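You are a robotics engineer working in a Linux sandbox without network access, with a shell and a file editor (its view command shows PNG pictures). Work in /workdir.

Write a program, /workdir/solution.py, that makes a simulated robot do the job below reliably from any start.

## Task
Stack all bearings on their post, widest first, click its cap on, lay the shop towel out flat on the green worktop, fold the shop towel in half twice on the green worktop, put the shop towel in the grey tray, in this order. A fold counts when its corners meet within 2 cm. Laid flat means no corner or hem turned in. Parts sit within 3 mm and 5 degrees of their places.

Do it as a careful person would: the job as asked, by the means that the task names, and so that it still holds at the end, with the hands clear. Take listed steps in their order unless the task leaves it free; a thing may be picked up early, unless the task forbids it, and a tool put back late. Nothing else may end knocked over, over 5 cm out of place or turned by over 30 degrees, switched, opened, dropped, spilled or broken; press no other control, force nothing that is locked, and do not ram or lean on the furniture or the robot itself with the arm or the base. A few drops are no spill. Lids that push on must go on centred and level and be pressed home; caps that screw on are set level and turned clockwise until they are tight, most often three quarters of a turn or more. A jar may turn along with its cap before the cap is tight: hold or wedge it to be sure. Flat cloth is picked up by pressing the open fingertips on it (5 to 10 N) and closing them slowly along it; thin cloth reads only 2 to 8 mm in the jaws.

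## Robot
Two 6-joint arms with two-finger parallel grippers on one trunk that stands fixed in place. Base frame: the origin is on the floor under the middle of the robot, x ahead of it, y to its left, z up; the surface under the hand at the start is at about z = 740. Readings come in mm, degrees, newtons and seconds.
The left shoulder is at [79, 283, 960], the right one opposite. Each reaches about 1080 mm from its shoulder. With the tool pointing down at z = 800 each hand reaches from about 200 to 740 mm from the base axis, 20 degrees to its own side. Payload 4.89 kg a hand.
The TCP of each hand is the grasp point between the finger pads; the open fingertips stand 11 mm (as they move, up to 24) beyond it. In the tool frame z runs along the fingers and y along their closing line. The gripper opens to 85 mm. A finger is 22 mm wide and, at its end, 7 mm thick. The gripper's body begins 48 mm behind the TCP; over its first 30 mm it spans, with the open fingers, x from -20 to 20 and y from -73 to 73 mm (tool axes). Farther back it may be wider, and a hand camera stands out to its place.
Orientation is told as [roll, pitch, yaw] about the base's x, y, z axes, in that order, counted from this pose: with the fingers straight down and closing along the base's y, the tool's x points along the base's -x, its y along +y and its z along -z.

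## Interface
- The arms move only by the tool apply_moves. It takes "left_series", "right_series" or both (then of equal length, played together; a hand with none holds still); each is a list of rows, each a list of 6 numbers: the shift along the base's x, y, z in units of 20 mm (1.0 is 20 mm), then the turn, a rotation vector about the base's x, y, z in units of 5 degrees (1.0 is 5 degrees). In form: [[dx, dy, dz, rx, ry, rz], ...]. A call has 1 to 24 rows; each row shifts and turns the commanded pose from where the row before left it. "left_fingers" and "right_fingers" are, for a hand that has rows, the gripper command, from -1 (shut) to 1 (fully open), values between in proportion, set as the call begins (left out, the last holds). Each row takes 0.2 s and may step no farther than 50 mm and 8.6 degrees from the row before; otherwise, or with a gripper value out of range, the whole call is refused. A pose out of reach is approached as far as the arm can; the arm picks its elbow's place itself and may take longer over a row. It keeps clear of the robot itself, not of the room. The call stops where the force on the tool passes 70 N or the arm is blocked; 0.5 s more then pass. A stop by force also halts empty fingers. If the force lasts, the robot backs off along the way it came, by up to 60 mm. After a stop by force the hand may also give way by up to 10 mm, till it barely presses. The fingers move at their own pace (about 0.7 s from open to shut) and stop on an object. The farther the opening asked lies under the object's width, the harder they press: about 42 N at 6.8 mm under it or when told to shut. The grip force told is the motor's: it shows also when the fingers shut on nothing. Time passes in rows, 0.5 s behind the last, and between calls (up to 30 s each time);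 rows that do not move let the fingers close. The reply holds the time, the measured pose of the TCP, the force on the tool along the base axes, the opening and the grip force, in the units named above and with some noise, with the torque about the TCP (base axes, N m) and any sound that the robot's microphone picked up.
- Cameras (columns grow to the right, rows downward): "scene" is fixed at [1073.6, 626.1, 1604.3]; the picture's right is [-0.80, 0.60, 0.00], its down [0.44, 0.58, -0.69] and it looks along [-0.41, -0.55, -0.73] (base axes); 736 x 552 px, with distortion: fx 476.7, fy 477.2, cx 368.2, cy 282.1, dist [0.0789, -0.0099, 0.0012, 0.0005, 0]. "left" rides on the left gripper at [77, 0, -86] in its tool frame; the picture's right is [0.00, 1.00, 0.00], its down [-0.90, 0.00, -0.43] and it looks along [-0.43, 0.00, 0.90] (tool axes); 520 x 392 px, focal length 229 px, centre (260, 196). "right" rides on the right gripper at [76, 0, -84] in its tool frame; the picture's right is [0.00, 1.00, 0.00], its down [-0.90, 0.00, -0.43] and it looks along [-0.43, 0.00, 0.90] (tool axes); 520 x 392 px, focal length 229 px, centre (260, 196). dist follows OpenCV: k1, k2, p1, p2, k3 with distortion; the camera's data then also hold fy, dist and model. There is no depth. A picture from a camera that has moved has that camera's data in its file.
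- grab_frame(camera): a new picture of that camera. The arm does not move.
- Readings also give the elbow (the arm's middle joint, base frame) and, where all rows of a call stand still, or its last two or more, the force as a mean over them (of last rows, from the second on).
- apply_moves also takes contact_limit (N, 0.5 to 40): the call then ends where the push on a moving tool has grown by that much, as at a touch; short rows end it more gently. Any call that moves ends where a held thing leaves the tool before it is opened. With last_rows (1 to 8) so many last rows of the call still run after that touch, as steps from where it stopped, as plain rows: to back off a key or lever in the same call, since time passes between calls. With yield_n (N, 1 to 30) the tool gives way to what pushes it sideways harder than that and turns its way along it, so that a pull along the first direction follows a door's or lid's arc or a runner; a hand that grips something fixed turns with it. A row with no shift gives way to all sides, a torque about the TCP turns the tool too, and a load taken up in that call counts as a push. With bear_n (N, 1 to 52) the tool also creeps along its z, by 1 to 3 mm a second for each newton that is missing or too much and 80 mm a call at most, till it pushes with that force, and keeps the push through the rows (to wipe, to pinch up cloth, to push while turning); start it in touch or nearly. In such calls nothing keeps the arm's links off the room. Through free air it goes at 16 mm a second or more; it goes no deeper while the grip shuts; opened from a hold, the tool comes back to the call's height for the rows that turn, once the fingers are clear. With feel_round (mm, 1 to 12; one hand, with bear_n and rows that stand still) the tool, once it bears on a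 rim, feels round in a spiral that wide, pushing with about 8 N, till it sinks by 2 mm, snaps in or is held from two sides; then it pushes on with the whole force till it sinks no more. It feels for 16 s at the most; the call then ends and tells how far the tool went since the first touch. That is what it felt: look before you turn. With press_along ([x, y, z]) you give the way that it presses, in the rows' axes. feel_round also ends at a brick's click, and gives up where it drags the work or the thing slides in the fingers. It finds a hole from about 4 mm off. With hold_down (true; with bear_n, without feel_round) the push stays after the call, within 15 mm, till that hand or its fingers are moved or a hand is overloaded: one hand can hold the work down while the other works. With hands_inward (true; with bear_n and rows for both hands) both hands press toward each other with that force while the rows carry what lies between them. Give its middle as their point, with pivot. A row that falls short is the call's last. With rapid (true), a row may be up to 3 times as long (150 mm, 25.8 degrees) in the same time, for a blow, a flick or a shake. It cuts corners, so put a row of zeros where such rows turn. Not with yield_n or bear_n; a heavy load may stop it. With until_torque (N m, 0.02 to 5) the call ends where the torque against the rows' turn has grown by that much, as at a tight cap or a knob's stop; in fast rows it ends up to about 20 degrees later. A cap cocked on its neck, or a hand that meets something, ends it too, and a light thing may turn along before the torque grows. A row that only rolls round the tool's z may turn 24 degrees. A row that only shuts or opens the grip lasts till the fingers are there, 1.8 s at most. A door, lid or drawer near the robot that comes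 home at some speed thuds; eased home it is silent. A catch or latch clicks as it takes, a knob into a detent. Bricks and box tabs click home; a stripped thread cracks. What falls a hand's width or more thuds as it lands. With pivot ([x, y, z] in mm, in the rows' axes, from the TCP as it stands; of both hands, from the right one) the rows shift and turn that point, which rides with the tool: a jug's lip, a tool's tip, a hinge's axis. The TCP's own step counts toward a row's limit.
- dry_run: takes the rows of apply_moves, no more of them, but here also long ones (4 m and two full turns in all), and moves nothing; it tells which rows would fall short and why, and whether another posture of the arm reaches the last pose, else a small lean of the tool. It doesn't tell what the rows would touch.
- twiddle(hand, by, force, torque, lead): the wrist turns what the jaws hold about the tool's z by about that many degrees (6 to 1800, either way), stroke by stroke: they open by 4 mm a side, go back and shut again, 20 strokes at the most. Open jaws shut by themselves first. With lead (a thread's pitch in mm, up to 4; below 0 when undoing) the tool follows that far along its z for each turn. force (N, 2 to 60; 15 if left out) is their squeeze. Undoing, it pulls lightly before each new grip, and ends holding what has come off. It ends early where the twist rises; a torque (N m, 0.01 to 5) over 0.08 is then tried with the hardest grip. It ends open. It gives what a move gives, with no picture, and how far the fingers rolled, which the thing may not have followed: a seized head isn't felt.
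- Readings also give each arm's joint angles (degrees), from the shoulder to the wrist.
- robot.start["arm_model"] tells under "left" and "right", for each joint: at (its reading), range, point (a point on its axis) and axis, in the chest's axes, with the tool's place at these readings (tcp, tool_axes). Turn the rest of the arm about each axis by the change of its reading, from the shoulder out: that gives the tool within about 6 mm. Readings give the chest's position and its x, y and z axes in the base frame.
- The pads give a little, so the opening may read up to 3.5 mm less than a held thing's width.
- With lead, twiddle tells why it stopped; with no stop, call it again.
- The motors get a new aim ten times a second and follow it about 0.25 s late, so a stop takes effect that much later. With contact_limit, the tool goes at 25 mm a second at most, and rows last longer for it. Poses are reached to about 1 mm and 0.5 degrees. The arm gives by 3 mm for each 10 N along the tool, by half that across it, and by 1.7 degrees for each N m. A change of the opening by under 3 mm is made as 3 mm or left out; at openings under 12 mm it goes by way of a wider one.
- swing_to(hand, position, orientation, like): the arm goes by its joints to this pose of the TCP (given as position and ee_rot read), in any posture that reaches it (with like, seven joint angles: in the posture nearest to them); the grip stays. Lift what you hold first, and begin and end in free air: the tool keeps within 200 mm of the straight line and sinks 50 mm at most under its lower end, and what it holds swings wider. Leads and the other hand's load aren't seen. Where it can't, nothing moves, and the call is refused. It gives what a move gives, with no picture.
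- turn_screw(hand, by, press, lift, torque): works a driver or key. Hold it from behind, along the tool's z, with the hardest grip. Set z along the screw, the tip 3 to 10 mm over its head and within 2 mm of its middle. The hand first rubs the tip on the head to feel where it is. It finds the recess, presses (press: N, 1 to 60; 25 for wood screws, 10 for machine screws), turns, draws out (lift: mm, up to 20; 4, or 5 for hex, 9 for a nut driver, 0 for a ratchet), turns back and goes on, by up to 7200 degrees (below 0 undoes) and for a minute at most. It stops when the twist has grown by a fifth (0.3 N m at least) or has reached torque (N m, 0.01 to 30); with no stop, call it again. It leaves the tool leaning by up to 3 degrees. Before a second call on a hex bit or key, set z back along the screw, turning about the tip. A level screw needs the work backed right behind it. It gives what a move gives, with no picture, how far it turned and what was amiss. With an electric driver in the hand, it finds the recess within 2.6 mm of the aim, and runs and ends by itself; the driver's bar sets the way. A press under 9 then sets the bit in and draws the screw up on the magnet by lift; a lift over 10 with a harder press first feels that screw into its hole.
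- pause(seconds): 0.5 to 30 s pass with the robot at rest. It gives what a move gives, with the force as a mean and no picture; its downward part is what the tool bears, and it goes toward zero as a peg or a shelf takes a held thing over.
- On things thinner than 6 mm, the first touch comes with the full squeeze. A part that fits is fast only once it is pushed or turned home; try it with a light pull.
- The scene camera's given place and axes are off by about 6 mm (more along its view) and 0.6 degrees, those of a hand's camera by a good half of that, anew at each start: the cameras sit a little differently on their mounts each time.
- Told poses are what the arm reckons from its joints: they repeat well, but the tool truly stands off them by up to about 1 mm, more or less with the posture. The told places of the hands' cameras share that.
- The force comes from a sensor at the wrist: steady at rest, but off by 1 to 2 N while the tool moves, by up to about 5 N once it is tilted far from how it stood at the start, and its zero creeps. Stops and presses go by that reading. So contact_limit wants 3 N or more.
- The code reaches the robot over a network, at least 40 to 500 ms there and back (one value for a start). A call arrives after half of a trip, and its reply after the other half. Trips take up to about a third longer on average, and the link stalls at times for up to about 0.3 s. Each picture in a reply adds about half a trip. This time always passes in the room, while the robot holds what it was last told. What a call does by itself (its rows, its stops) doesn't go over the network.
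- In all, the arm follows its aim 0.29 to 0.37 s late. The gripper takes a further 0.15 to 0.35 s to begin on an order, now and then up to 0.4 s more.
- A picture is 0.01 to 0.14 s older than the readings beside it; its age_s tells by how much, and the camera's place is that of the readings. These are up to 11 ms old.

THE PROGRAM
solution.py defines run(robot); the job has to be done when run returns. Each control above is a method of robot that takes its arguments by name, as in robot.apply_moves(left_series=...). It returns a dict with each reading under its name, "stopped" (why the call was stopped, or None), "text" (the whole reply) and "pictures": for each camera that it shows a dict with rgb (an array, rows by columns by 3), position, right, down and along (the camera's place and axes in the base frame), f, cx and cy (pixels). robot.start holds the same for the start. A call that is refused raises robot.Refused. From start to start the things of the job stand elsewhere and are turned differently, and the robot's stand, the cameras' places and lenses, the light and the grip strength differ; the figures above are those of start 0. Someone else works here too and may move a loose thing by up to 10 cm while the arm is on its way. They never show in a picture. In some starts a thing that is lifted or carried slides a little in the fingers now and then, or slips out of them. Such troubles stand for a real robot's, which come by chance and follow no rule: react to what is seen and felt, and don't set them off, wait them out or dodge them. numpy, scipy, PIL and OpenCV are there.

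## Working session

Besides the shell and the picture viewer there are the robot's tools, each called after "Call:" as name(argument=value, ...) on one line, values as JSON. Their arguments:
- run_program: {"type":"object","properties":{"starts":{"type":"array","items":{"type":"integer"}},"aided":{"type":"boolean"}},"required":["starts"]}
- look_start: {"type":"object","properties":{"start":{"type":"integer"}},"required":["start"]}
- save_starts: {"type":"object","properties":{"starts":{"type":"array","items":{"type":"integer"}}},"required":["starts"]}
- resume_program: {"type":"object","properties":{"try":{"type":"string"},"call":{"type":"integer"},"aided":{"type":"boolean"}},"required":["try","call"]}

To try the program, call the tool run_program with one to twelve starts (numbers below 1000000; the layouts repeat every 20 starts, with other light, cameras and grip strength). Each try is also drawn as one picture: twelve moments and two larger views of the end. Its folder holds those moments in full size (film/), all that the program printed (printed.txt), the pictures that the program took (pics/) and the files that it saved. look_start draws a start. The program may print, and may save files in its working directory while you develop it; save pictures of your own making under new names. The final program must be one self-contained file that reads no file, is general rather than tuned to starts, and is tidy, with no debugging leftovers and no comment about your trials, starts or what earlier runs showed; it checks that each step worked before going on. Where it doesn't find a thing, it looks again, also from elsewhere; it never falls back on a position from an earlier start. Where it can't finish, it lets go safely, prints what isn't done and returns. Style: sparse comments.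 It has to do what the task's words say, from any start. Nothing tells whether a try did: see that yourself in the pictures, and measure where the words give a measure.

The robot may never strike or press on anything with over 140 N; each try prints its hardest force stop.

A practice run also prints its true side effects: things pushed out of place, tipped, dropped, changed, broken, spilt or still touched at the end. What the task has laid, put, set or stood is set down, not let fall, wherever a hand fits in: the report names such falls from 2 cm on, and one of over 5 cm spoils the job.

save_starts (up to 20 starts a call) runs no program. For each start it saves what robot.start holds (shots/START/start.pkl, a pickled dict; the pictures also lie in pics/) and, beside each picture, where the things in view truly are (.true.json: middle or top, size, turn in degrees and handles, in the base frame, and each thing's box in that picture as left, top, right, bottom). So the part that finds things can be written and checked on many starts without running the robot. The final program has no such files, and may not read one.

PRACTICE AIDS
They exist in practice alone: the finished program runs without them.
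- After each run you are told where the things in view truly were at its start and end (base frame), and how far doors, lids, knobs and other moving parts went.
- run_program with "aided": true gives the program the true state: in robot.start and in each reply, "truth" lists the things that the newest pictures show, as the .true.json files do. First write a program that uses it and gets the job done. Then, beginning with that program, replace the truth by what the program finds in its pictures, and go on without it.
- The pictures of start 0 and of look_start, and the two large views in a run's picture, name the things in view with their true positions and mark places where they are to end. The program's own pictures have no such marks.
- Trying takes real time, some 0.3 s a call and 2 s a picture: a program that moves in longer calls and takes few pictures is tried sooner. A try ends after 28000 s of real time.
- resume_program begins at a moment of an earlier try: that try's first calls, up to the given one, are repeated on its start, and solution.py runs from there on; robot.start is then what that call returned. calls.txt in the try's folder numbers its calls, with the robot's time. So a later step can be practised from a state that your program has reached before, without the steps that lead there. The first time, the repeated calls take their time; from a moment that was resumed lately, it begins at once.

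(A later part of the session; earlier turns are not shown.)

```bash
cd /workdir; for s in 75 76 77 78 79 80 81 82 83 84 85 86; do echo "=== $s"; grep -E "^(GAPS|FLAT|HALF|QUARTER|STOWED|UNFIN|fold|END|survey|spread|   flat|   taut|iron|[A-Za-z]*Error|Unf)" runs/036_start$s/log.txt | cut -c1-200; done
```

```text
=== 75
survey 0 16.8 0.26 0.74 [125. 213. 242. 198.] [14.8  0.  27.9 10. ] [ 631.4 -207.7] -31.46 38.62
spread [(array([ 713., -134.]), 1, 1.0), (array([ 655., -336.]), None, 0.17)] [16. 16.] False
   taut 296.0 ['left', 'right']
survey 1 57.8 0.93 0.95 [392. 397. 369. 372.] [10.7  2.2 21.6 16.6] [ 650.5 -212.7] 4.65 -7.78
survey 2 75.3 0.91 0.93 [394. 394. 367. 353.] [ 1.7  2.8 20.1 10.2] [ 637.9 -182.5] 3.81 13.48
   flat? False True False
spread [(array([444.,  -9.]), 0, 1.0), (array([ 485., -375.]), 1, 1.0)] [ 94. -95.] True
   taut 350.6 ['left', 'right']
survey 3 118.5 0.94 0.94 [399. 366. 380. 396.] [ 3.5 22.   0.  16.5] [ 636.7 -173.2] -0.78 -3.37
spread [(array([475., -12.]), None, 0.1), (array([ 450., -355.]), 0, 1.0)] [ 52. -92.] True
   taut 328.8 ['left', 'right']
survey 4 162.8 0.96 0.96 [405. 387. 389. 363.] [18.7  7.1 15.8  0. ] [ 646.5 -165.8] 0.0 -10.64
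spread [(array([735.,   5.]), None, -0.01), (array([ 813., -350.]), 0, 0.6)] [-12. -12.] False
   taut 352.8 ['left', 'right']
survey 5 206.4 0.89 0.83 [381. 387. 446. 373.] [6.3 0.  inf 1.3] [ 691.3 -134.9] -11.07 -57.54
spread [(array([ 482., -290.]), 1, 0.8), (array([ 816., -368.]), 0, 0.6)] [   9. -180.] True
   taut 316.44 ['left', 'right']
survey 6 255.9 0.93 0.94 [392. 400. 385. 359.] [13.4  5.6 19.4 14.2] [ 650.7 -217.2] 4.38 -8.6
spread [(array([454., -50.]), 0, 1.0), (array([806., -38.]), None, 0.02)] [-92. -92.] False
   taut 331.57 ['left', 'right']
survey 7 299.4 0.96 0.96 [386. 392. 397. 384.] [ 8.9  9.5  3.7 26.5] [ 637.1 -198.8] 3.62 -1.68
survey 8 318.1 0.93 0.95 [386. 389. 389. 363.] [ 9.2  6.7  4.  19.3] [ 636.3 -186.8] 2.1 6.7
   flat? False True False
spread [(array([811.,   1.]), 0, 1.0), (array([462., -24.]), None, 0.18)] [187.  26.] True
   taut 335.71 ['left', 'right']
UNFINISHED Traceback (most recent call last):
END 355.7 1798231795.56
=== 76
survey 0 14.9 0.25 0.77 [140. 254. 172. 222.] [12.1 17.9 17.3  0. ] [671.5 -50.6] 40.2 84.08
spread [(array([724.,  72.]), None, 0.21), (array([ 637., -162.]), None, 0.15)] [20. 20.] False
   taut 427.1 ['left', 'right']
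survey 1 58.7 0.53 0.66 [433. 316. 405. 328.] [ 4.  48.   inf 27.8] [804.6 -64.9] -36.09 53.36
spread [(array([816., 153.]), None, 0.15), (array([ 583., -123.]), 0, 1.0)] [160. -50.] True
   taut 346.81 ['left', 'right']
survey 2 98.4 0.96 0.97 [394. 393. 396. 394.] [ 2.9  3.1 23.6  3.5] [640.7 -50.4] -2.62 19.55
iron (array([848.4, 139.7]), 24) (array([ 826.8, -255.3]), 4)
iron
survey 3 124.5 0.97 0.97 [394. 396. 399. 393.] [2.1 2.3 5.1 3.3] [642.5 -50.9] -2.69 20.43
   flat? True True 46.0
FLAT 124.5 1798231051.33
fold 1 [(132, 20), (42, 20)]
GAPS released [  5.  13. 392. 392. 396. 396.] 0.51
iron (array([458.5, 154.3]), 0) (array([ 437.1, -245.8]), 0)
survey 4 186.8 0.49 0.95 [396. 200. 388. 198.] [6.5 4.2 1.9 0. ] [544.8 -48.8] -2.95 24.01
GAPS fold1 [  6.   7. 390. 393. 394. 397.] 0.51
HALF True -90
survey 5 208.7 0.48 0.96 [191. 395. 202. 392.] [0.  5.1 3.5 3.3] [623.4  -2.5] 0.47 75.0
GAPS slid [  5.   8. 391. 394. 394. 397.] 0.5
fold 2 [(-44, 20), (45, 20)]
GAPS released [ 7.  8. 13. 16. 16. 21.] 0.26
iron (array([422.4, 101.2]), 0) (array([ 426. , -100.3]), 0)
survey 6 294.1 0.25 0.98 [196. 204. 197. 196.] [1.6 2.2 2.8 2.3] [521.5  -1.1] -0.7 72.0
GAPS fold2 [ 6.  7.  7.  8. 12. 12.] 0.26
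QUARTER True 294.1
survey 7 316.0 0.24 0.98 [193. 196. 199. 199.] [3.  1.2 2.3 2.6] [ 772.1 -172. ] 18.86 39.83
GAPS lined [ 7.  7.  8. 10. 12. 13.] 0.26
GAPS pinched [ 7.  9.  9. 11. 13. 15.] 0.25
survey 8 351.7 0.27 0.94 [201. 218. 205. 199.] [ 9.5 12.  11.6  0.5] [ 583.9 -473.8] 14.85 -52.8
GAPS tray [ 8. 11. 12. 13. 16. 18.] 0.27
STOWED True
END 351.7 1798232017.92
=== 77
survey 0 14.1 0.29 0.77 [130. 258. 217. 205.] [ 0.   5.2 27.5  7.5] [ 560.1 -250.7] 11.61 24.44
spread [(array([ 647., -127.]), 1, 1.0), (array([ 640., -284.]), None, 0.02)] [2. 2.] False
   taut 230.8 ['left', 'right']
survey 1 53.5 0.74 0.9 [324. 397. 294. 380.] [14.1  3.1 23.6  9. ] [ 629.3 -189.4] -1.41 48.98
spread [(array([450., -38.]), 0, 1.0), (array([ 453., -336.]), 1, 0.61)] [  91. -118.] True
   taut 294.1 ['left', 'right']
survey 2 89.7 0.83 0.93 [369. 377. 364. 353.] [21.2 20.4  7.2 12.3] [ 647.4 -184.7] 1.44 17.39
spread [(array([478., -52.]), None, 0.06), (array([ 819., -337.]), None, 0.29)] [ 71. -50.] True
   taut 462.3 ['left', 'right']
survey 3 134.0 0.45 0.51 [403. 361. 386. 466.] [  8.8  24.9   inf 101.9] [ 803.1 -176.8] -42.72 92.18
spread [(array([ 563., -194.]), 0, 0.69), (array([ 825., -393.]), None, 0.27)] [  44. -177.] True
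   taut 328.81 ['left', 'right']
survey 4 181.3 0.76 0.85 [309. 401. 361. 369.] [7.5 7.6 5.6 inf] [ 675.4 -219.3] 12.32 0.55
spread [(array([820., -18.]), 0, 1.0), (array([ 463., -100.]), 1, 1.0)] [171.  -8.] True
   taut 362.5 ['left', 'right']
survey 5 222.0 0.97 0.97 [380. 393. 399. 394.] [0.  9.1 4.6 7. ] [ 626.6 -173.8] -2.01 0.71
iron (array([832.4,  18.7]), 5) (array([ 818.4, -379.6]), 7)
iron (array([439.8,  16.2]), 9)
survey 6 269.6 0.96 0.97 [388. 396. 399. 394.] [ 1.4 13.7  7.9  6.3] [ 606.6 -154.7] -0.69 -17.43
   flat? False False 36.0
spread [(array([ 421., -329.]), 0, 0.96), (array([ 785., -336.]), 1, 0.82)] [   2. -179.] True
   taut 339.95 ['left', 'right']
survey 7 309.7 0.97 0.97 [395. 384. 399. 399.] [ 5.6  7.2  5.7 21.9] [ 633.9 -181.7] 0.76 1.3
iron (array([824.9,  21. ]), 6) (array([ 835.6, -377.4]), 22)
iron
survey 8 337.7 0.98 0.98 [398. 384. 396. 399.] [6.5 6.1 2.2 3.5] [ 633.7 -181.5] 0.97 1.36
   flat? True True 43.0
FLAT 337.7 1798231700.11
fold 1 [(-43, 10), (47, 20)]
GAPS released [  4.  10. 384. 387. 391. 394.] 0.5
iron (array([430.3,   6.7]), 0) (array([ 441. , -386.7]), 0)
survey 9 403.9 0.5 0.96 [401. 199. 396. 198.] [6.9 6.6 2.3 1. ] [ 529.9 -185. ] 3.11 1.09
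GAPS fold1 [  4.   9. 388. 391. 394. 397.] 0.51
HALF True 90
survey 10 429.4 0.5 0.97 [202. 400. 196. 398.] [5.9 4.  1.2 6.8] [ 629.5 -116.8] 0.0 41.58
GAPS slid [  3.   9. 387. 389. 395. 397.] 0.51
fold 2 [(-46, 20), (45, 20)]
GAPS released [ 6.  7.  8. 13. 15. 21.] 0.26
iron (array([429. , -19.8]), 0) (array([ 428.5, -218.5]), 0)
survey 11 515.3 0.25 0.97 [206. 200. 199. 200.] [11.   4.7  1.9  1.7] [502.6 -99.8] 2.88 19.24
GAPS fold2 [ 4.  8. 17. 17. 24. 24.] 0.26
QUARTER True 515.3
survey 12 542.1 0.25 0.95 [199. 196. 205. 203.] [ 2.2  3.3 13.3  6.7] [ 571.6 -204.7] 39.74 37.56
GAPS lined [ 8. 16. 23. 23. 33. 40.] 0.27
survey 13 555.6 0.25 0.96 [198. 199. 204. 203.] [ 2.7  3.3 12.6  6.7] [ 573.4 -210.9] 29.74 38.64
GAPS lined [ 8. 17. 22. 24. 32. 40.] 0.27
GAPS pinched [ 7. 17. 21. 23. 32. 39.] 0.25
survey 14 591.5 0.27 0.9 [202. 210. 233. 197.] [ 4.9  8.6 27.5  7.4] [ 446.9 -533.1] 26.57 -53.91
GAPS tray [ 4. 18. 28. 31. 44. 47.] 0.27
STOWED True
END 591.5 1798232731.74
=== 78
survey 0 14.7 0.25 0.74 [ 90. 227. 194. 185.] [0.  0.  5.3 5.4] [ 505.  -248.8] 0.0 -8.02
spread [(array([ 604., -151.]), 1, 1.0), (array([ 528., -338.]), None, 0.08)] [22. 22.] False
   taut 306.6 ['left', 'right']
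survey 1 54.2 0.78 0.89 [325. 397. 326. 341.] [ 3.9  3.8 11.9  4.9] [ 659.2 -171.8] 8.53 0.06
spread [(array([812.,   3.]), 1, 0.6), (array([454., -41.]), 0, 1.0)] [197.  -9.] True
   taut 345.95 ['left', 'right']
survey 2 98.6 0.97 0.96 [393. 392. 398. 392.] [ 1.9  2.5 22.7  7.2] [ 635.8 -127.5] -2.68 -7.09
survey 3 115.8 0.96 0.98 [393. 386. 397. 387.] [ 2.   5.1 24.1  5.5] [ 631.  -139.8] 0.0 13.77
iron (array([824.4,  55.3]), 24) (array([ 823.7, -341.3]), 6)
iron
survey 4 144.3 0.96 0.94 [394. 387. 396. 387.] [1.5 5.6 6.6 4.9] [ 631.1 -131.9] -0.16 -2.18
   flat? True False 46.0
spread [(array([ 453., -319.]), 0, 0.96), (array([ 810., -322.]), 1, 0.86)] [   1. -180.] True
   taut 356.1 ['left', 'right']
survey 5 190.2 0.97 0.97 [396. 397. 389. 392.] [11.5  3.4  9.   6.3] [ 634.8 -150.5] 3.37 -6.04
survey 6 206.4 0.96 0.97 [397. 394. 393. 382.] [10.4  3.9  9.   5.6] [ 627.4 -139.3] 2.9 6.03
iron (array([813.7,  64.3]), 9) (array([ 830.1, -328.7]), 6)
iron (array([ 448.7, -349.7]), 10)
survey 7 255.2 0.96 0.98 [395. 394. 393. 382.] [7.2 3.5 1.2 3.8] [ 626.6 -138.8] 2.59 7.62
   flat? False True 46.0
spread [(array([438.,  33.]), 1, 0.9), (array([ 465., -328.]), 0, 0.79)] [ 86. -95.] True
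   taut 349.9 ['left', 'right']
survey 8 296.4 0.97 0.98 [397. 395. 395. 391.] [ 2.6  2.3  6.8 19.7] [ 636.3 -149.1] 0.86 1.97
iron (array([832.8,  52.6]), 7) (array([ 833. , -342.3]), 20)
iron
survey 9 325.3 0.98 0.99 [396. 395. 394. 395.] [2.8 2.8 6.4 7.8] [ 636.7 -148.3] 1.04 2.01
   flat? True True 44.0
FLAT 325.3 1798231553.1
fold 1 [(-44, 20), (47, 20)]
GAPS released [ 15.  20. 375. 383. 383. 390.] 0.5
iron (array([437.5,  41.4]), 0) (array([ 433. , -343.4]), 0)
survey 10 392.1 0.49 0.98 [398. 198. 398. 196.] [3.9 2.4 2.9 2. ] [ 533.7 -155.3] -0.17 -3.36
GAPS fold1 [  6.  11. 388. 388. 392. 392.] 0.5
HALF True 90
survey 11 416.2 0.49 0.98 [198. 399. 194. 395.] [3.  1.4 1.9 0.7] [626.  -68.3] 0.0 41.67
GAPS slid [  6.  12. 388. 389. 392. 393.] 0.51
fold 2 [(-46, 20), (45, 20)]
GAPS released [ 5.  8.  8. 13. 19. 20.] 0.25
iron (array([428. ,  30.2]), 0) (array([ 423. , -164.5]), 0)
survey 12 504.5 0.25 0.97 [196. 200. 199. 200.] [9.4 8.2 3.  2.4] [513.5 -71.3] 0.0 44.71
GAPS fold2 [ 3. 10. 10. 16. 18. 20.] 0.26
QUARTER True 504.5
survey 13 530.1 0.25 0.97 [198. 198. 197. 200.] [2.2 2.1 9.5 7.3] [ 541.5 -179.2] 30.47 36.6
GAPS lined [ 3.  4. 17. 19. 19. 21.] 0.26
GAPS pinched [ 3.  4. 17. 19. 19. 21.] 0.25
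survey 14 565.0 0.27 0.93 [204. 207. 214. 196.] [ 3.2  7.5 13.5  4.9] [ 388.6 -498. ] 22.75 -57.05
GAPS tray [ 3. 10. 14. 16. 24. 25.] 0.26
STOWED True
END 565.0 1798232537.69
=== 79
survey 0 18.1 0.27 0.74 [ 88. 223. 203. 258.] [23.7 13.7 16.4 15.6] [ 721.  -184.6] 1.8 86.24
spread alone right [820. -81.] False
   taut 0.0 ['right']
survey 1 63.3 0.42 0.67 [228. 463. 227. 385.] [ 3.3 26.1 16.3  inf] [ 577.1 -191.6] -17.01 -12.0
spread [(array([430., -50.]), None, 0.08), (array([ 796., -159.]), 1, 0.6)] [-73. -73.] False
   taut 408.8 ['left', 'right']
survey 2 113.3 0.68 0.73 [384. 358. 417. 345.] [ 0.   9.1  inf 10.3] [ 740.3 -111.1] -21.86 -65.09
spread [(array([ 538., -206.]), None, 0.22), (array([ 818., -345.]), 1, 0.6)] [ 26. -64.] True
   taut 288.03 ['left', 'right']
survey 3 159.3 0.63 0.79 [359. 348. 359. 346.] [inf 3.5 2.9 7.7] [ 641.7 -136.5] 2.78 21.94
spread [(array([793.,  38.]), 0, 0.73), (array([474.,  18.]), 1, 1.0)] [183.  -8.] True
   taut 310.04 ['left', 'right']
survey 4 202.5 0.9 0.94 [389. 375. 362. 395.] [ 3.7 24.6  7.7 15.7] [ 636.3 -132.6] -3.14 5.86
spread [(array([474.,  27.]), None, 0.07), (array([ 445., -302.]), 0, 1.0)] [ 43. -92.] True
   taut 322.9 ['left', 'right']
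survey 5 245.2 0.91 0.95 [401. 362. 395. 358.] [16.9  0.   7.4  0. ] [ 632.2 -120.4] -3.86 -19.44
spread [(array([476.,  82.]), 1, 0.62), (array([ 460., -264.]), None, 0.08)] [ 93. -18.] True
   taut 341.6 ['left', 'right']
survey 6 287.0 0.97 0.97 [399. 390. 396. 385.] [ 7.7 23.5  3.4 10.8] [ 645.2 -174.1] 2.17 -6.59
survey 7 306.2 0.93 0.95 [392. 372. 395. 368.] [ 3.4 22.1  4.3 11.4] [ 632.5 -147.9] 0.0 18.88
iron (array([824. ,  55.1]), 4) (array([ 819.2, -339.5]), 11)
iron (array([ 451.3, -349.5]), 3) (array([452.3,  42.7]), 22)
survey 8 362.9 0.94 0.96 [399. 387. 394. 386.] [ 4.9 28.9  6.   0. ] [ 615.2 -131.9] 0.89 6.94
   flat? False True 36.0
spread [(array([ 439., -312.]), 0, 0.86), (array([ 796., -308.]), 1, 1.0)] [  -1. -181.] True
   taut 348.14 ['left', 'right']
UNFINISHED Traceback (most recent call last):
END 407.2 1798232000.29
=== 80
survey 0 18.7 0.25 0.76 [156. 232. 205. 205.] [ 0.  27.3 12.6 16.9] [ 725.2 -211.2] 15.78 91.0
spread [(array([800., -92.]), 1, 0.8), (array([ 798., -263.]), None, 0.03)] [1. 1.] False
   taut 270.1 ['left', 'right']
survey 1 61.4 0.74 0.88 [313. 392. 340. 358.] [11.1  4.2 12.  19.8] [ 652.1 -179.9] 5.03 45.0
spread [(array([807., -18.]), 1, 0.6), (array([456., -50.]), 0, 1.0)] [126.  -9.] True
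   taut 345.5 ['left', 'right']
survey 2 109.4 0.97 0.97 [387. 394. 396. 390.] [0.  3.3 9.2 9.7] [ 642.4 -161.6] 1.38 36.98
iron (array([835. ,  41.1]), 9) (array([ 844.5, -354.9]), 10)
iron
survey 3 142.7 0.96 0.97 [390. 392. 392. 389.] [1.2 3.3 2.5 6.7] [ 641.8 -161.8] 1.41 36.98
   flat? True True 46.0
FLAT 142.7 1798231013.2
fold 1 [(-44, 20), (47, 20)]
GAPS released [  7.   9. 386. 391. 392. 397.] 0.51
iron (array([443.6,  27.3]), 0) (array([ 454.2, -365.1]), 0)
survey 4 226.1 0.49 0.97 [395. 194. 391. 192.] [5.1 0.  1.4 0. ] [ 543.7 -166.7] 1.56 40.22
GAPS fold1 [  3.   7. 387. 389. 393. 395.] 0.51
HALF True 90
survey 5 253.0 0.48 0.96 [195. 393. 188. 392.] [0.  1.4 0.  2.4] [625.  -52.9] 0.16 27.0
GAPS slid [  3.   7. 388. 390. 395. 397.] 0.52
fold 2 [(-44, 20), (47, 20)]
GAPS released [ 7. 19. 25. 26. 27. 35.] 0.27
iron (array([422.8,  42.1]), 0) (array([ 428.4, -146.4]), 0)
survey 6 366.1 0.25 0.95 [195. 198. 199. 210.] [3.9 9.6 1.7 2.6] [513.1 -55.1] -0.55 10.0
GAPS fold2 [ 7. 15. 17. 20. 20. 26.] 0.28
QUARTER True 366.1
survey 7 399.8 0.25 0.93 [197. 208. 193. 198.] [2.7 1.9 4.6 9.4] [ 766.7 -236.5] 22.29 36.56
GAPS lined [ 6. 16. 19. 21. 21. 26.] 0.27
GAPS pinched [ 7. 19. 20. 21. 22. 26.] 0.25
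survey 8 441.5 0.26 0.89 [198. 213. 205. 185.] [11.5  1.9 11.5 11.1] [ 594.1 -557. ] 18.43 -57.62
GAPS tray [ 5. 21. 21. 22. 26. 29.] 0.26
STOWED True
END 441.5 1798232149.49
=== 81
survey 0 13.4 0.28 0.72 [ 74. 232. 182. 255.] [17.6 11.1 13.2  3.7] [ 590.9 -235.4] 6.73 95.01
spread [(array([ 686., -123.]), 1, 1.0), (array([ 494., -191.]), None, 0.11)] [166. -41.] True
   taut 318.2 ['left', 'right']
survey 1 58.0 0.46 0.68 [316. 344. 320. 262.] [0.  1.5 8.  inf] [ 769.8 -254.3] 39.0 61.76
spread [(array([797., -48.]), 1, 0.6), (array([ 556., -237.]), 0, 1.0)] [152. -39.] True
   taut 312.2 ['left', 'right']
survey 2 97.5 0.8 0.92 [320. 369. 350. 382.] [ 3.7  2.4  0.  11. ] [ 646.9 -211.9] -0.52 52.22
spread [(array([479., -88.]), None, 0.17), (array([ 467., -372.]), 1, 1.0)] [ 78. -89.] True
   taut 0.0 ['left']
survey 3 149.4 0.36 0.62 [ 38. 509. 164. 427.] [41.5 47.7  inf 10. ] [ 571.2 -181. ] -1.2 5.0
spread [(array([474., -89.]), 1, 0.81), (array([ 767., -191.]), None, 0.14)] [-71. -71.] False
   taut 336.6 ['left', 'right']
survey 4 186.6 0.87 0.9 [387. 397. 366. 312.] [ 0.   3.6 18.9 15.2] [ 663.1 -227.2] 9.06 0.83
spread [(array([808., -40.]), 1, 0.6), (array([455., -74.]), 0, 1.0)] [200. -10.] True
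   taut 337.24 ['left', 'right']
survey 5 226.3 0.96 0.94 [388. 389. 394. 384.] [23.   1.4 13.2  3.8] [ 634.4 -188.9] -2.3 6.78
iron (array([836.7,  -8.8]), 13) (array([ 816.3, -402.6]), 4)
iron (array([ 433. , -381.9]), 23)
survey 6 274.4 0.97 0.94 [387. 395. 396. 386.] [23.6  1.7 10.1  5.6] [ 634.  -188.9] -2.54 7.77
   flat? False True 43.0
spread [(array([819., -25.]), 0, 0.71), (array([461., -10.]), 1, 0.95)] [182.   3.] True
   taut 346.69 ['left', 'right']
survey 7 322.4 0.97 0.94 [396. 398. 391. 394.] [23.1  4.8 17.4  1. ] [ 632.2 -188.4] 0.31 6.78
iron (array([830.9,   0.6]), 17) (array([ 832.7, -390.6]), 1)
iron (array([ 439., -395.]), 23) (array([433. ,   0.6]), 5)
survey 8 371.6 0.97 0.94 [397. 397. 391. 393.] [5.9 5.7 9.2 0. ] [ 632.5 -188.2] 0.49 6.78
   flat? True True 46.0
FLAT 371.6 1798231882.93
fold 1 [(134, 20), (46, 20)]
GAPS released [  5.  11. 388. 388. 394. 394.] 0.51
iron (array([438.6,   3.9]), 0) (array([ 441.3, -383.6]), 0)
survey 9 440.2 0.5 0.94 [399. 196. 396. 195.] [5.6 4.5 0.  0. ] [ 532.5 -190.6] -0.35 8.53
GAPS fold1 [  5.  11. 390. 392. 395. 397.] 0.5
HALF True -90
survey 10 463.6 0.49 0.98 [193. 397. 197. 396.] [0.  4.9 4.1 0. ] [ 621.5 -117.5] 1.09 42.05
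GAPS slid [  4.  11. 390. 392. 395. 398.] 0.51
fold 2 [(-43, 20), (47, 20)]
GAPS released [ 7. 12. 13. 15. 20. 21.] 0.26
iron (array([419.8, -23.4]), 0) (array([ 424.2, -214.5]), 0)
survey 11 554.9 0.25 0.98 [203. 196. 200. 197.] [5.8 7.4 2.3 2. ] [ 504.3 -122.7] 0.84 44.82
GAPS fold2 [ 6. 11. 13. 14. 14. 17.] 0.26
QUARTER True 554.9
survey 12 578.2 0.25 0.97 [196. 202. 200. 201.] [2.3 4.1 4.8 3.5] [ 724.6 -289.5] 11.05 43.18
GAPS lined [ 4.  9. 11. 13. 13. 14.] 0.26
GAPS pinched [ 4. 10. 13. 14. 14. 15.] 0.25
survey 13 614.7 0.27 0.95 [208. 212. 200. 201.] [ 8.1  7.2 10.1  3. ] [ 521.6 -575.7] 7.35 -54.48
GAPS tray [ 3.  5. 13. 14. 15. 15.] 0.26
STOWED True
END 614.7 1798232799.19
=== 82
survey 0 15.5 0.25 0.8 [174. 181. 237. 208.] [ 5.2 15.3  0.7 42.6] [ 595.7 -122.4] -18.43 87.18
spread [(array([719., -59.]), 1, 0.76), (array([ 643., -217.]), None, 0.07)] [25. 25.] False
   taut 266.3 ['left', 'right']
survey 1 55.9 0.77 0.91 [318. 400. 350. 397.] [ 6.5  3.2 12.7 50.9] [ 644.6 -111.9] 3.31 25.84
spread [(array([449.,  23.]), 0, 1.0), (array([ 476., -272.]), 1, 0.57)] [  86. -114.] True
   taut 289.51 ['left', 'right']
survey 2 93.0 0.84 0.88 [392. 395. 338. 346.] [ 8.1 11.2  8.   4.8] [ 640.5 -104.8] 0.0 15.9
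spread [(array([459.,  74.]), 1, 0.81), (array([ 499., -284.]), 0, 0.94)] [  98. -144.] True
   taut 0.0 []
survey 3 108.9 0.84 0.88 [393. 393. 338. 345.] [7.9 9.2 7.2 4.5] [ 640.5 -104.3] 0.0 15.92
spread [(array([460.,  76.]), 1, 0.82), (array([ 499., -284.]), 0, 0.92)] [ 105. -144.] True
   taut 0.0 []
survey 4 124.7 0.84 0.88 [392. 394. 338. 346.] [ 7.6 10.2  7.1  5.2] [ 640.  -104.3] 0.0 15.92
spread [(array([460.,  76.]), 1, 0.78), (array([ 499., -284.]), 0, 0.92)] [ 106. -144.] True
   taut 0.0 []
survey 5 138.7 0.84 0.87 [392. 394. 338. 346.] [ 7.8 11.   7.5  4.7] [ 640.5 -104.3] 0.0 15.92
spread [(array([461.,  75.]), 1, 0.7), (array([ 499., -284.]), 0, 0.9)] [ 107. -144.] True
   taut 0.0 []
survey 6 152.8 0.84 0.87 [391. 395. 338. 344.] [ 7.1 10.9  7.9  4.2] [ 640.5 -104.3] 0.0 16.1
spread [(array([822.,  62.]), 0, 1.0), (array([ 813., -234.]), None, 0.17)] [2. 2.] False
   taut 293.6 ['left', 'right']
UNFINISHED Traceback (most recent call last):
END 186.2 1798231161.26
=== 83
survey 0 13.3 0.27 0.77 [132. 231. 214. 221.] [ 0.   7.3 15.3 16.4] [ 653.7 -341.3] 2.73 52.6
spread alone right [ 759. -240.] False
   taut 0.0 ['right']
survey 1 48.3 0.36 0.66 [ 29. 426. 192. 497.] [18.3 13.7  inf 54. ] [ 600.7 -229.8] 4.51 33.0
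spread [(array([ 584., -151.]), 0, 0.55), (array([ 803., -246.]), 1, 0.6)] [-67. -67.] False
   taut 280.2 ['left', 'right']
survey 2 90.5 0.63 0.77 [322. 389. 346. 410.] [ inf  1.9 10.2 42.1] [ 639.  -224.5] 0.0 37.44
spread [(array([454., -77.]), 1, 1.0), (array([815., -85.]), 0, 0.77)] [-89. -89.] False
   taut 349.23 ['left', 'right']
survey 3 133.2 0.97 0.97 [398. 398. 393. 398.] [12.4  4.7 16.7  6.7] [ 633.2 -239.7] 1.07 4.97
iron (array([830.7, -38.9]), 17) (array([ 836.4, -431.8]), 7)
iron (array([ 439. , -443.3]), 12)
survey 4 181.9 0.97 0.94 [392. 398. 395. 395.] [ 5.7  2.5 20.7  5.3] [ 653.6 -215.7] -0.34 -16.72
   flat? False False 22.0
spread [(array([825., -47.]), 0, 0.11), (array([ 835., -397.]), 1, 0.85)] [-2. -2.] False
   taut 338.6 ['left', 'right']
survey 5 220.5 0.97 0.97 [396. 398. 397. 393.] [ 6.3  5.6 20.8  6.1] [ 633. -228.] -1.59 -0.53
survey 6 239.0 0.96 0.97 [398. 387. 394. 392.] [ 5.4  5.2 14.9  5.6] [ 631.1 -235.1] -0.64 8.29
iron (array([826.9, -42.7]), 15) (array([ 825.7, -436.2]), 6)
iron
survey 7 269.8 0.97 0.98 [398. 390. 394. 391.] [5.4 4.6 7.4 1.9] [ 631.6 -235.1] -0.57 8.05
   flat? True True 46.0
FLAT 269.8 1798231426.13
fold 1 [(134, 20), (45, 20)]
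GAPS released [  9.  15. 374. 380. 385. 391.] 0.5
iron (array([440.7, -35.5]), 0) (array([ 436. , -425.2]), 0)
survey 8 336.3 0.5 0.99 [401. 199. 394. 199.] [6.4 6.4 2.4 1.4] [ 533.1 -235.6] -0.51 9.21
GAPS fold1 [  4.   5. 386. 387. 390. 391.] 0.51
HALF True -90
survey 9 359.9 0.49 0.98 [197. 399. 197. 396.] [2.7 3.  6.1 1.2] [ 625.5 -166.5] 0.0 40.57
GAPS slid [  4.   6. 386. 387. 388. 389.] 0.51
fold 2 [(-45, 20), (45, 20)]
GAPS released [ 3. 14. 14. 48. 50. 51.] 0.25
iron (array([426.4, -70.5]), 0) (array([ 431.5, -268. ]), 0)
survey 10 445.1 0.25 0.95 [200. 184. 203. 204.] [3.1 6.8 1.5 5.8] [ 511. -170.] 0.0 42.26
GAPS fold2 [ 3. 13. 15. 27. 29. 37.] 0.26
QUARTER True 445.1
survey 11 463.9 0.25 0.94 [200. 183. 205. 203.] [0.  6.4 3.  5.9] [ 466.4 -272.5] -27.3 -12.79
GAPS lined [ 2. 14. 15. 29. 30. 40.] 0.26
GAPS pinched [ 2. 14. 15. 29. 30. 40.] 0.24
survey 12 499.7 0.26 0.94 [214. 195. 213. 203.] [ 5.9 15.4  6.8  7.8] [ 568.8 -598.1] -37.3 -68.02
GAPS tray [ 2. 14. 15. 26. 26. 38.] 0.26
STOWED True
END 499.7 1798232393.11
=== 84
survey 0 17.1 0.29 0.75 [165. 187. 262. 206.] [ 9.6  0.  10.8 22.2] [ 624.9 -141.3] -32.83 82.71
spread [(array([720., -71.]), 1, 1.0), (array([ 642., -278.]), None, 0.12)] [21. 21.] False
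   taut 291.3 ['left', 'right']
survey 1 63.2 0.94 0.96 [391. 399. 356. 388.] [ 3.2  1.7 16.2 15.1] [ 639.3 -137. ] 3.27 13.72
spread [(array([799.,  42.]), 1, 0.6), (array([444.,  35.]), 0, 1.0)] [149.  -3.] True
   taut 338.74 ['left', 'right']
survey 2 108.5 0.98 0.97 [395. 393. 394. 395.] [ 3.1  5.5 21.8  4.3] [ 631.6 -100.4] -1.68 22.64
iron (array([832.8,  88.7]), 22) (array([ 823. , -305.6]), 4)
iron
survey 3 143.2 0.98 0.98 [394. 393. 395. 396.] [2.9 4.8 4.7 6.3] [ 631.4 -100.7] -2.02 22.67
   flat? True True 47.0
FLAT 143.2 1798231034.16
fold 1 [(133, 20), (43, 20)]
GAPS released [ 17. 292. 368. 383. 387. 395.] 0.55
survey 4 200.9 0.54 0.79 [397. 265. 405. 192.] [3.5 5.6 inf 0. ] [563.3 -87.1] 2.1 8.37
HALF False -90
QUARTER False 200.9
STOWED None
END 200.9 1798231204.64
=== 85
survey 0 14.2 0.28 0.8 [140. 259. 179. 232.] [ 0.  19.6 10.8 12.5] [ 565.6 -185.5] 5.03 95.02
spread [(array([673., -86.]), 1, 1.0), (array([ 641., -242.]), None, 0.04)] [11. 11.] False
   taut 172.7 ['left', 'right']
survey 1 52.9 0.56 0.84 [284. 378. 229. 351.] [22.5  4.4 11.6 15.1] [ 655.9 -162.9] 7.81 58.59
spread [(array([802., -31.]), 1, 0.6), (array([467., -65.]), 0, 1.0)] [155.  -7.] True
   taut 340.2 ['left', 'right']
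survey 2 96.7 0.97 0.97 [392. 396. 393. 391.] [ 0.   2.1 23.3  5.5] [631.6 -99.3] -0.8 21.67
iron (array([832.4,  91. ]), 23) (array([ 828.8, -301.8]), 6)
iron
survey 3 122.8 0.98 0.97 [393. 397. 396. 394.] [0.9 2.9 1.6 3.7] [ 632.9 -100.3] -1.15 21.54
   flat? True True 46.0
FLAT 122.8 1798231068.0
fold 1 [(-47, 20), (43, 20)]
GAPS released [  6.   6. 392. 392. 393. 393.] 0.51
iron (array([440.7,  98. ]), 0) (array([ 431.7, -292.7]), 0)
survey 4 180.4 0.49 0.96 [399. 200. 392. 193.] [3.7 4.1 2.2 0. ] [ 532.4 -100.1] -0.49 20.32
GAPS fold1 [  6.   6. 393. 393. 393. 393.] 0.52
HALF True -90
survey 5 200.8 0.49 0.98 [195. 397. 199. 395.] [0.  4.1 3.4 1.5] [625.6 -18.3] -0.17 42.49
GAPS slid [  6.   7. 392. 392. 392. 392.] 0.49
fold 2 [(-45, 20), (45, 20)]
GAPS released [  7.  21.  21. 166. 180. 182.] 0.26
iron (array([431.6,  83.4]), 0) (array([ 418.6, -103.3]), 0)
survey 6 279.4 0.25 0.97 [205. 201. 196. 199.] [5.7 5.4 2.6 1.9] [525.5 -14.8] -0.8 36.19
GAPS fold2 [  7.   9.  14. 191. 193. 195.] 0.26
QUARTER True 279.4
survey 7 300.5 0.25 0.96 [208. 200. 197. 198.] [6.4 7.6 1.7 1.6] [ 407.7 -157.4] -31.46 28.04
GAPS lined [  8.  13.  18. 191. 192. 196.] 0.27
GAPS pinched [  7.  13.  18. 192. 193. 196.] 0.25
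survey 8 333.1 0.26 0.94 [212. 206. 203. 197.] [7.3 9.4 3.7 1.6] [ 449.6 -506.8] -36.14 -48.0
GAPS tray [  2.  14.  16. 161. 166. 167.] 0.26
STOWED True
END 333.1 1798231905.82
=== 86
survey 0 13.0 0.28 0.77 [158. 215. 208. 200.] [ 0.  12.9 15.  10.4] [ 485.3 -178.3] 22.46 59.88
spread [(array([522., -51.]), 1, 1.0), (array([ 568., -214.]), None, 0.02)] [-16. -16.] False
   taut 251.2 ['left', 'right']
survey 1 51.2 0.68 0.83 [271. 397. 336. 315.] [ 0.6  5.5 16.8  6.5] [ 657.8 -257.7] 8.17 89.61
spread [(array([802., -90.]), 1, 0.6), (array([ 458., -152.]), 0, 1.0)] [144. -14.] True
   taut 349.0 ['left', 'right']
survey 2 96.8 0.97 0.98 [395. 394. 395. 397.] [ 3.3  0.7 16.   6.3] [ 629.4 -210.4] 0.97 38.23
iron (array([824. , -11.1]), 16) (array([ 833.2, -406.2]), 6)
iron
survey 3 123.1 0.98 0.98 [396. 395. 392. 397.] [2.8 0.  3.7 5.2] [ 629.4 -211.3] 0.84 38.25
   flat? True True 47.0
FLAT 123.1 1798230993.69
fold 1 [(-45, 20), (47, 20)]
GAPS released [ 10.  11. 385. 389. 392. 396.] 0.51
iron (array([429.7, -17.3]), 0) (array([ 438.2, -416.4]), 0)
survey 4 190.3 0.5 0.97 [399. 199. 392. 200.] [6.7 7.9 2.1 1.4] [ 529.7 -212.2] 2.0 32.44
GAPS fold1 [  2.   9. 387. 388. 393. 394.] 0.51
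HALF True -90
survey 5 214.9 0.49 0.97 [195. 399. 202. 393.] [1.6 6.7 6.8 2.2] [ 622.  -118.7] 0.0 41.99
GAPS slid [  4.   9. 386. 388. 392. 394.] 0.51
fold 2 [(-45, 20), (45, 20)]
GAPS released [  3.  21.  23. 106. 119. 122.] 0.25
iron (array([427.2, -14.7]), 0) (array([ 425.3, -217.5]), 0)
survey 6 303.4 0.25 0.96 [198. 201. 200. 191.] [4.5 7.1 2.3 1.2] [ 514.4 -120.8] -2.47 40.94
GAPS fold2 [ 2. 13. 14. 86. 87. 89.] 0.25
QUARTER True 303.4
survey 7 327.7 0.25 0.96 [196. 197. 201. 200.] [2.1 6.7 5.  2.5] [ 739.8 -384.4] 19.59 27.39
GAPS lined [ 2. 13. 14. 92. 94. 95.] 0.26
survey 8 341.6 0.25 0.97 [196. 197. 201. 200.] [1.6 8.3 4.2 2.7] [ 725.4 -376.7] 1.52 43.14
GAPS lined [ 2. 13. 14. 94. 96. 97.] 0.26
GAPS pinched [ 3. 13. 14. 93. 95. 97.] 0.24
survey 9 377.9 0.27 0.94 [206. 223. 210. 200.] [ 9.1 10.2 16.9  0. ] [ 472.7 -620.7] -3.11 -50.12
GAPS tray [ 3. 15. 18. 44. 46. 47.] 0.26
STOWED True
END 377.9 1798232110.68
```

```bash
cd /workdir && for s in 85 86 83; do echo "=== $s"; awk '/^fold 2/{f=1} f&&!/^      mv/{print} /^QUARTER/{f=0}' runs/036_start$s/log.txt | cut -c1-260; done
```

```text
=== 85
fold 2 [(-45, 20), (45, 20)]
   TRUE seen [[428, 84, 742], [428, 77, 741], [820, 81, 741], [820, 81, 747]] 0.49 756.0
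   seen (array([823. ,  81.9]), array([-1.5, -4.5]), 3, array([810.5,  69. , 889.6]), 42.6) (array([ 824.5, -117.6]), array([0.5, 0.5]), 1, array([ 811.6, -105.4,  890. ]), 42.2) [ 0.  -0.1  0.2]
   TRUE pinched [[429, 84, 742], [428, 77, 741], [798, 60, 750], [797, 61, 762]] 0.48 767.0
   tips [796.6  60.7 751.7] [795.9 -90.4 751.3] 2.3 2.7 [ 0.2 -0.3 -0.3]
   TRUE lifted [[429, 84, 742], [428, 77, 741], [810, 39, 742], [729, 60, 811]] 0.44 816.0
   stretched 154.16 158.86 [ 1.2 -2.  -0.6] [-0.2  2.6  0.2]
   TRUE seen [[429, 84, 742], [428, 77, 741], [667, 1, 743], [524, 64, 776]] 0.29 778.0
   seen (array([426.2,  82. ]), array([ nan, -0.5]), 4, array([527.4,  63.6, 764.7]), 2.3) (array([ 429.8, -112.6]), None, 0, array([530. , -95.3, 763.8]), 2.7) [ 1.2 -2.  -0.6]
   short left [ 5.5 -1. ] held 28.33 end None short 5.33 tip [431.6  82.9] [459.7  61.2 761.8] 2.3
   short right [-12.   9.] held 44.21 end 12.0 short 11.0 tip [ 417.6 -103.3] [462.  -93.2 762.7] 2.7
   TRUE landing [[429, 84, 742], [428, 77, 741], [597, 5, 758], [455, 63, 772]] 0.25 776.0
   short left [ 0.  -0.5] held 24.07 end None short 1.07 tip [431.6  83.4] [455.5  67.  762.8] 2.3
   short right [1. 0.] held 31.25 end 2.0 short 1.0 tip [ 418.6 -103.3] [450.2 -88.2 762.1] 2.7
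   TRUE landing [[429, 84, 742], [428, 77, 741], [591, 7, 753], [451, 69, 773]] 0.25 776.0
   TRUE landed [[429, 84, 742], [428, 77, 741], [591, 7, 753], [451, 69, 773]] 0.25 776.0
   TRUE released [[429, 84, 743], [428, 77, 741], [594, 8, 749], [442, 75, 757]] 0.26 774.0
GAPS released [  7.  21.  21. 166. 180. 182.] 0.26
iron (array([431.6,  83.4]), 0) (array([ 418.6, -103.3]), 0)
   hands meet 0 0.75
   hands meet 0 1.0
   hands meet 0 1.0
   hands meet 0 1.0
   TRUE patted [[427, 86, 741], [427, 78, 740], [593, 8, 750], [428, 91, 743]] 0.26 774.0
   TRUE ironed [[428, 85, 742], [427, 78, 741], [593, 8, 750], [431, 88, 751]] 0.26 774.0
   TRUE patted [[427, 85, 743], [428, 77, 741], [594, -16, 749], [431, 87, 751]] 0.26 776.0
   TRUE ironed [[428, 85, 743], [428, 78, 741], [595, -15, 749], [431, 87, 751]] 0.26 773.0
   tray [ 450.  -508.6  153.7] 19.44 [ 451.3 -510.7] 19.37 [ 451.2 -510.6] 19.37 False
   TRUE survey [[428, 85, 743], [428, 78, 741], [595, -15, 749], [431, 87, 751]] 0.26 773.0
survey 6 279.4 0.25 0.97 [205. 201. 196. 199.] [5.7 5.4 2.6 1.9] [525.5 -14.8] -0.8 36.19
GAPS fold2 [  7.   9.  14. 191. 193. 195.] 0.26
QUARTER True 279.4
=== 86
fold 2 [(-45, 20), (45, 20)]
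   TRUE seen [[428, -20, 744], [426, -20, 741], [820, -27, 741], [814, -20, 741]] 0.51 756.0
   seen (array([820.1, -17.1]), array([ 0.5, -2.5]), 7, array([807.4, -30. , 888.8]), 41.6) (array([ 818. , -219.3]), array([1.5, 3.5]), 2, array([ 805.6, -206.8,  889.9]), 42.0) [-0.5  0.6  0.1]
   TRUE pinched [[428, -20, 744], [426, -20, 741], [816, -32, 742], [793, -41, 752]] 0.5 769.0
   tips [792.4 -41.5 751.8] [ 788.8 -189.5  751.4] 2.4 2.8 [-0.2  0.9  0.6]
   TRUE lifted [[428, -20, 744], [426, -20, 741], [807, -69, 742], [725, -42, 801]] 0.45 819.0
   stretched 151.08 156.79 [-0.3 -1.7  1.7] [0.1 3.4 0. ]
   TRUE seen [[428, -20, 745], [426, -20, 741], [605, -57, 778], [521, -40, 764]] 0.29 781.0
   seen (array([421.2, -18.7]), array([ nan, -5.5]), 7, array([522.9, -38.3, 763.9]), 2.4) (array([ 425.2, -213.5]), array([ nan, -4.5]), 2, array([ 524.2, -195.1,  763.5]), 2.8) [-0.3 -1.7  1.7]
   short left [ 6.  -4.5] held 27.34 end None short 4.34 tip [427.2 -14.2] [454.6 -39.5 762.7] 2.4
   short right [ 0.5 -4.5] held 31.04 end -5.0 short -6.0 tip [ 425.9 -218. ] [ 457.4 -192.6  762.7] 2.8
   TRUE landing [[428, -19, 744], [426, -19, 741], [543, -49, 773], [453, -41, 763]] 0.26 780.0
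   short left [0.  0.5] held 23.06 end None short 0.06 tip [427.2 -14.7] [450.4 -39.7 762.8] 2.4
   short right [-0.5  0.5] held 30.26 end -7.0 short -8.0 tip [ 425.3 -217.5] [ 456.1 -192.6  762.9] 2.8
   TRUE landing [[428, -19, 744], [426, -19, 741], [539, -49, 772], [448, -41, 763]] 0.25 780.0
   TRUE landed [[428, -19, 744], [426, -19, 741], [539, -49, 772], [448, -41, 763]] 0.25 780.0
   TRUE released [[428, -19, 743], [426, -19, 741], [540, -48, 772], [436, -33, 756]] 0.25 772.0
GAPS released [  3.  21.  23. 106. 119. 122.] 0.25
iron (array([427.2, -14.7]), 0) (array([ 425.3, -217.5]), 0)
   hands meet 0 0.75
   hands meet 2 0.5
   hands meet 2 0.5
   hands meet 2 0.5
   TRUE patted [[427, -16, 741], [425, -18, 740], [539, -48, 773], [422, -19, 741]] 0.25 773.0
   TRUE ironed [[426, -17, 743], [425, -18, 741], [539, -48, 772], [425, -22, 754]] 0.25 772.0
   TRUE patted [[427, -16, 743], [425, -16, 741], [505, -36, 769], [424, -22, 754]] 0.25 769.0
   TRUE ironed [[427, -15, 743], [426, -16, 741], [508, -36, 768], [424, -22, 754]] 0.25 768.0
   tray [ 466.2 -617.2   75.5] 18.97 [ 467.3 -619.3] 19.57 [ 467.3 -619.3] 19.57 False
   TRUE survey [[427, -15, 743], [426, -16, 741], [508, -36, 768], [424, -22, 754]] 0.25 768.0
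survey 6 303.4 0.25 0.96 [198. 201. 200. 191.] [4.5 7.1 2.3 1.2] [ 514.4 -120.8] -2.47 40.94
GAPS fold2 [ 2. 13. 14. 86. 87. 89.] 0.25
QUARTER True 303.4
=== 83
fold 2 [(-45, 20), (45, 20)]
   TRUE seen [[819, -68, 741], [818, -71, 746], [432, -70, 753], [430, -73, 751]] 0.51 753.0
   seen (array([824. , -68.2]), array([ 2.5, -2.5]), 6, array([810.3, -81.1, 888.5]), 42.5) (array([ 824. , -264.8]), array([-1.5, -1.5]), 1, array([ 811.9, -252.4,  890.2]), 41.6) [ 0.5 -0.1 -0.2]
   TRUE pinched [[817, -73, 741], [796, -92, 760], [433, -71, 754], [431, -74, 752]] 0.5 771.0
   tips [794.1 -92.5 750.7] [ 798.1 -240.6  751.4] 2.0 2.3 [ 0.2 -0.3 -1. ]
   TRUE lifted [[814, -95, 741], [730, -92, 809], [433, -71, 754], [431, -74, 752]] 0.44 821.0
   stretched 151.14 156.18 [-0.7 -1.5 -0.1] [-0.2  2.3  0.6]
   TRUE seen [[605, -88, 763], [523, -89, 773], [433, -71, 754], [431, -74, 752]] 0.28 786.0
   seen (array([425.4, -69.5]), None, 3, array([525.3, -89.3, 763.5]), 2.0) (array([ 427.5, -266.5]), array([ nan, -2.5]), 3, array([ 527.3, -245.5,  762.6]), 2.3) [-0.7 -1.5 -0.1]
   short left [0.5 1.5] held 32.65 end 7.0 short 6.0 tip [425.9 -71. ] [458.6 -91.3 762.6] 2.0
   short right [ 3.5 -1.5] held 29.12 end 15.0 short 14.0 tip [ 431. -268.] [ 460.2 -243.6  762.5] 2.3
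   TRUE landing [[550, -92, 750], [455, -90, 772], [433, -70, 754], [431, -73, 752]] 0.25 782.0
   short left [0. 0.] held 26.24 end None short 3.24 tip [425.9 -71. ] [452.1 -94.2 762.9] 2.0
   short right [0.5 0. ] held 14.32 end 3.0 short 2.0 tip [ 431.5 -268. ] [ 445.9 -245.3  763.6] 2.3
   TRUE landing [[481, -68, 750], [449, -93, 772], [433, -71, 754], [431, -74, 752]] 0.24 782.0
   short left [ 0.5 -0.5] held 23.14 end None short 0.14 tip [426.4 -70.5] [449.5 -93.9 762.9] 2.0
   short right [0. 0.] held 12.1 end 1.0 short 0.0 tip [ 431.5 -268. ] [ 443.6 -244.7  762.4] 2.3
   TRUE landing [[480, -68, 751], [446, -93, 772], [433, -70, 754], [431, -73, 752]] 0.24 782.0
   TRUE landed [[480, -68, 751], [446, -93, 772], [433, -70, 754], [431, -73, 752]] 0.24 782.0
   TRUE released [[479, -68, 747], [430, -79, 757], [431, -70, 746], [429, -72, 745]] 0.25 768.0
GAPS released [ 3. 14. 14. 48. 50. 51.] 0.25
iron (array([426.4, -70.5]), 0) (array([ 431.5, -268. ]), 0)
   hands meet 0 0.75
   hands meet 2 0.25
   hands meet 2 0.25
   hands meet 2 0.25
   TRUE patted [[478, -68, 746], [420, -71, 742], [430, -70, 741], [428, -71, 740]] 0.25 767.0
   TRUE ironed [[478, -68, 746], [423, -73, 752], [431, -70, 745], [429, -71, 743]] 0.25 768.0
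   TRUE patted [[464, -74, 746], [422, -73, 751], [430, -70, 744], [428, -72, 742]] 0.25 768.0
   TRUE ironed [[455, -80, 747], [418, -77, 749], [430, -70, 743], [428, -72, 742]] 0.26 766.0
   tray [ 555.1 -616.5   71.1] 20.08 [ 555.9 -616.8] 20.04 [ 555.9 -616.8] 20.04 False
   TRUE survey [[455, -80, 747], [418, -77, 749], [430, -70, 743], [428, -72, 742]] 0.26 766.0
survey 10 445.1 0.25 0.95 [200. 184. 203. 204.] [3.1 6.8 1.5 5.8] [ 511. -170.] 0.0 42.26
GAPS fold2 [ 3. 13. 15. 27. 29. 37.] 0.26
QUARTER True 445.1
```

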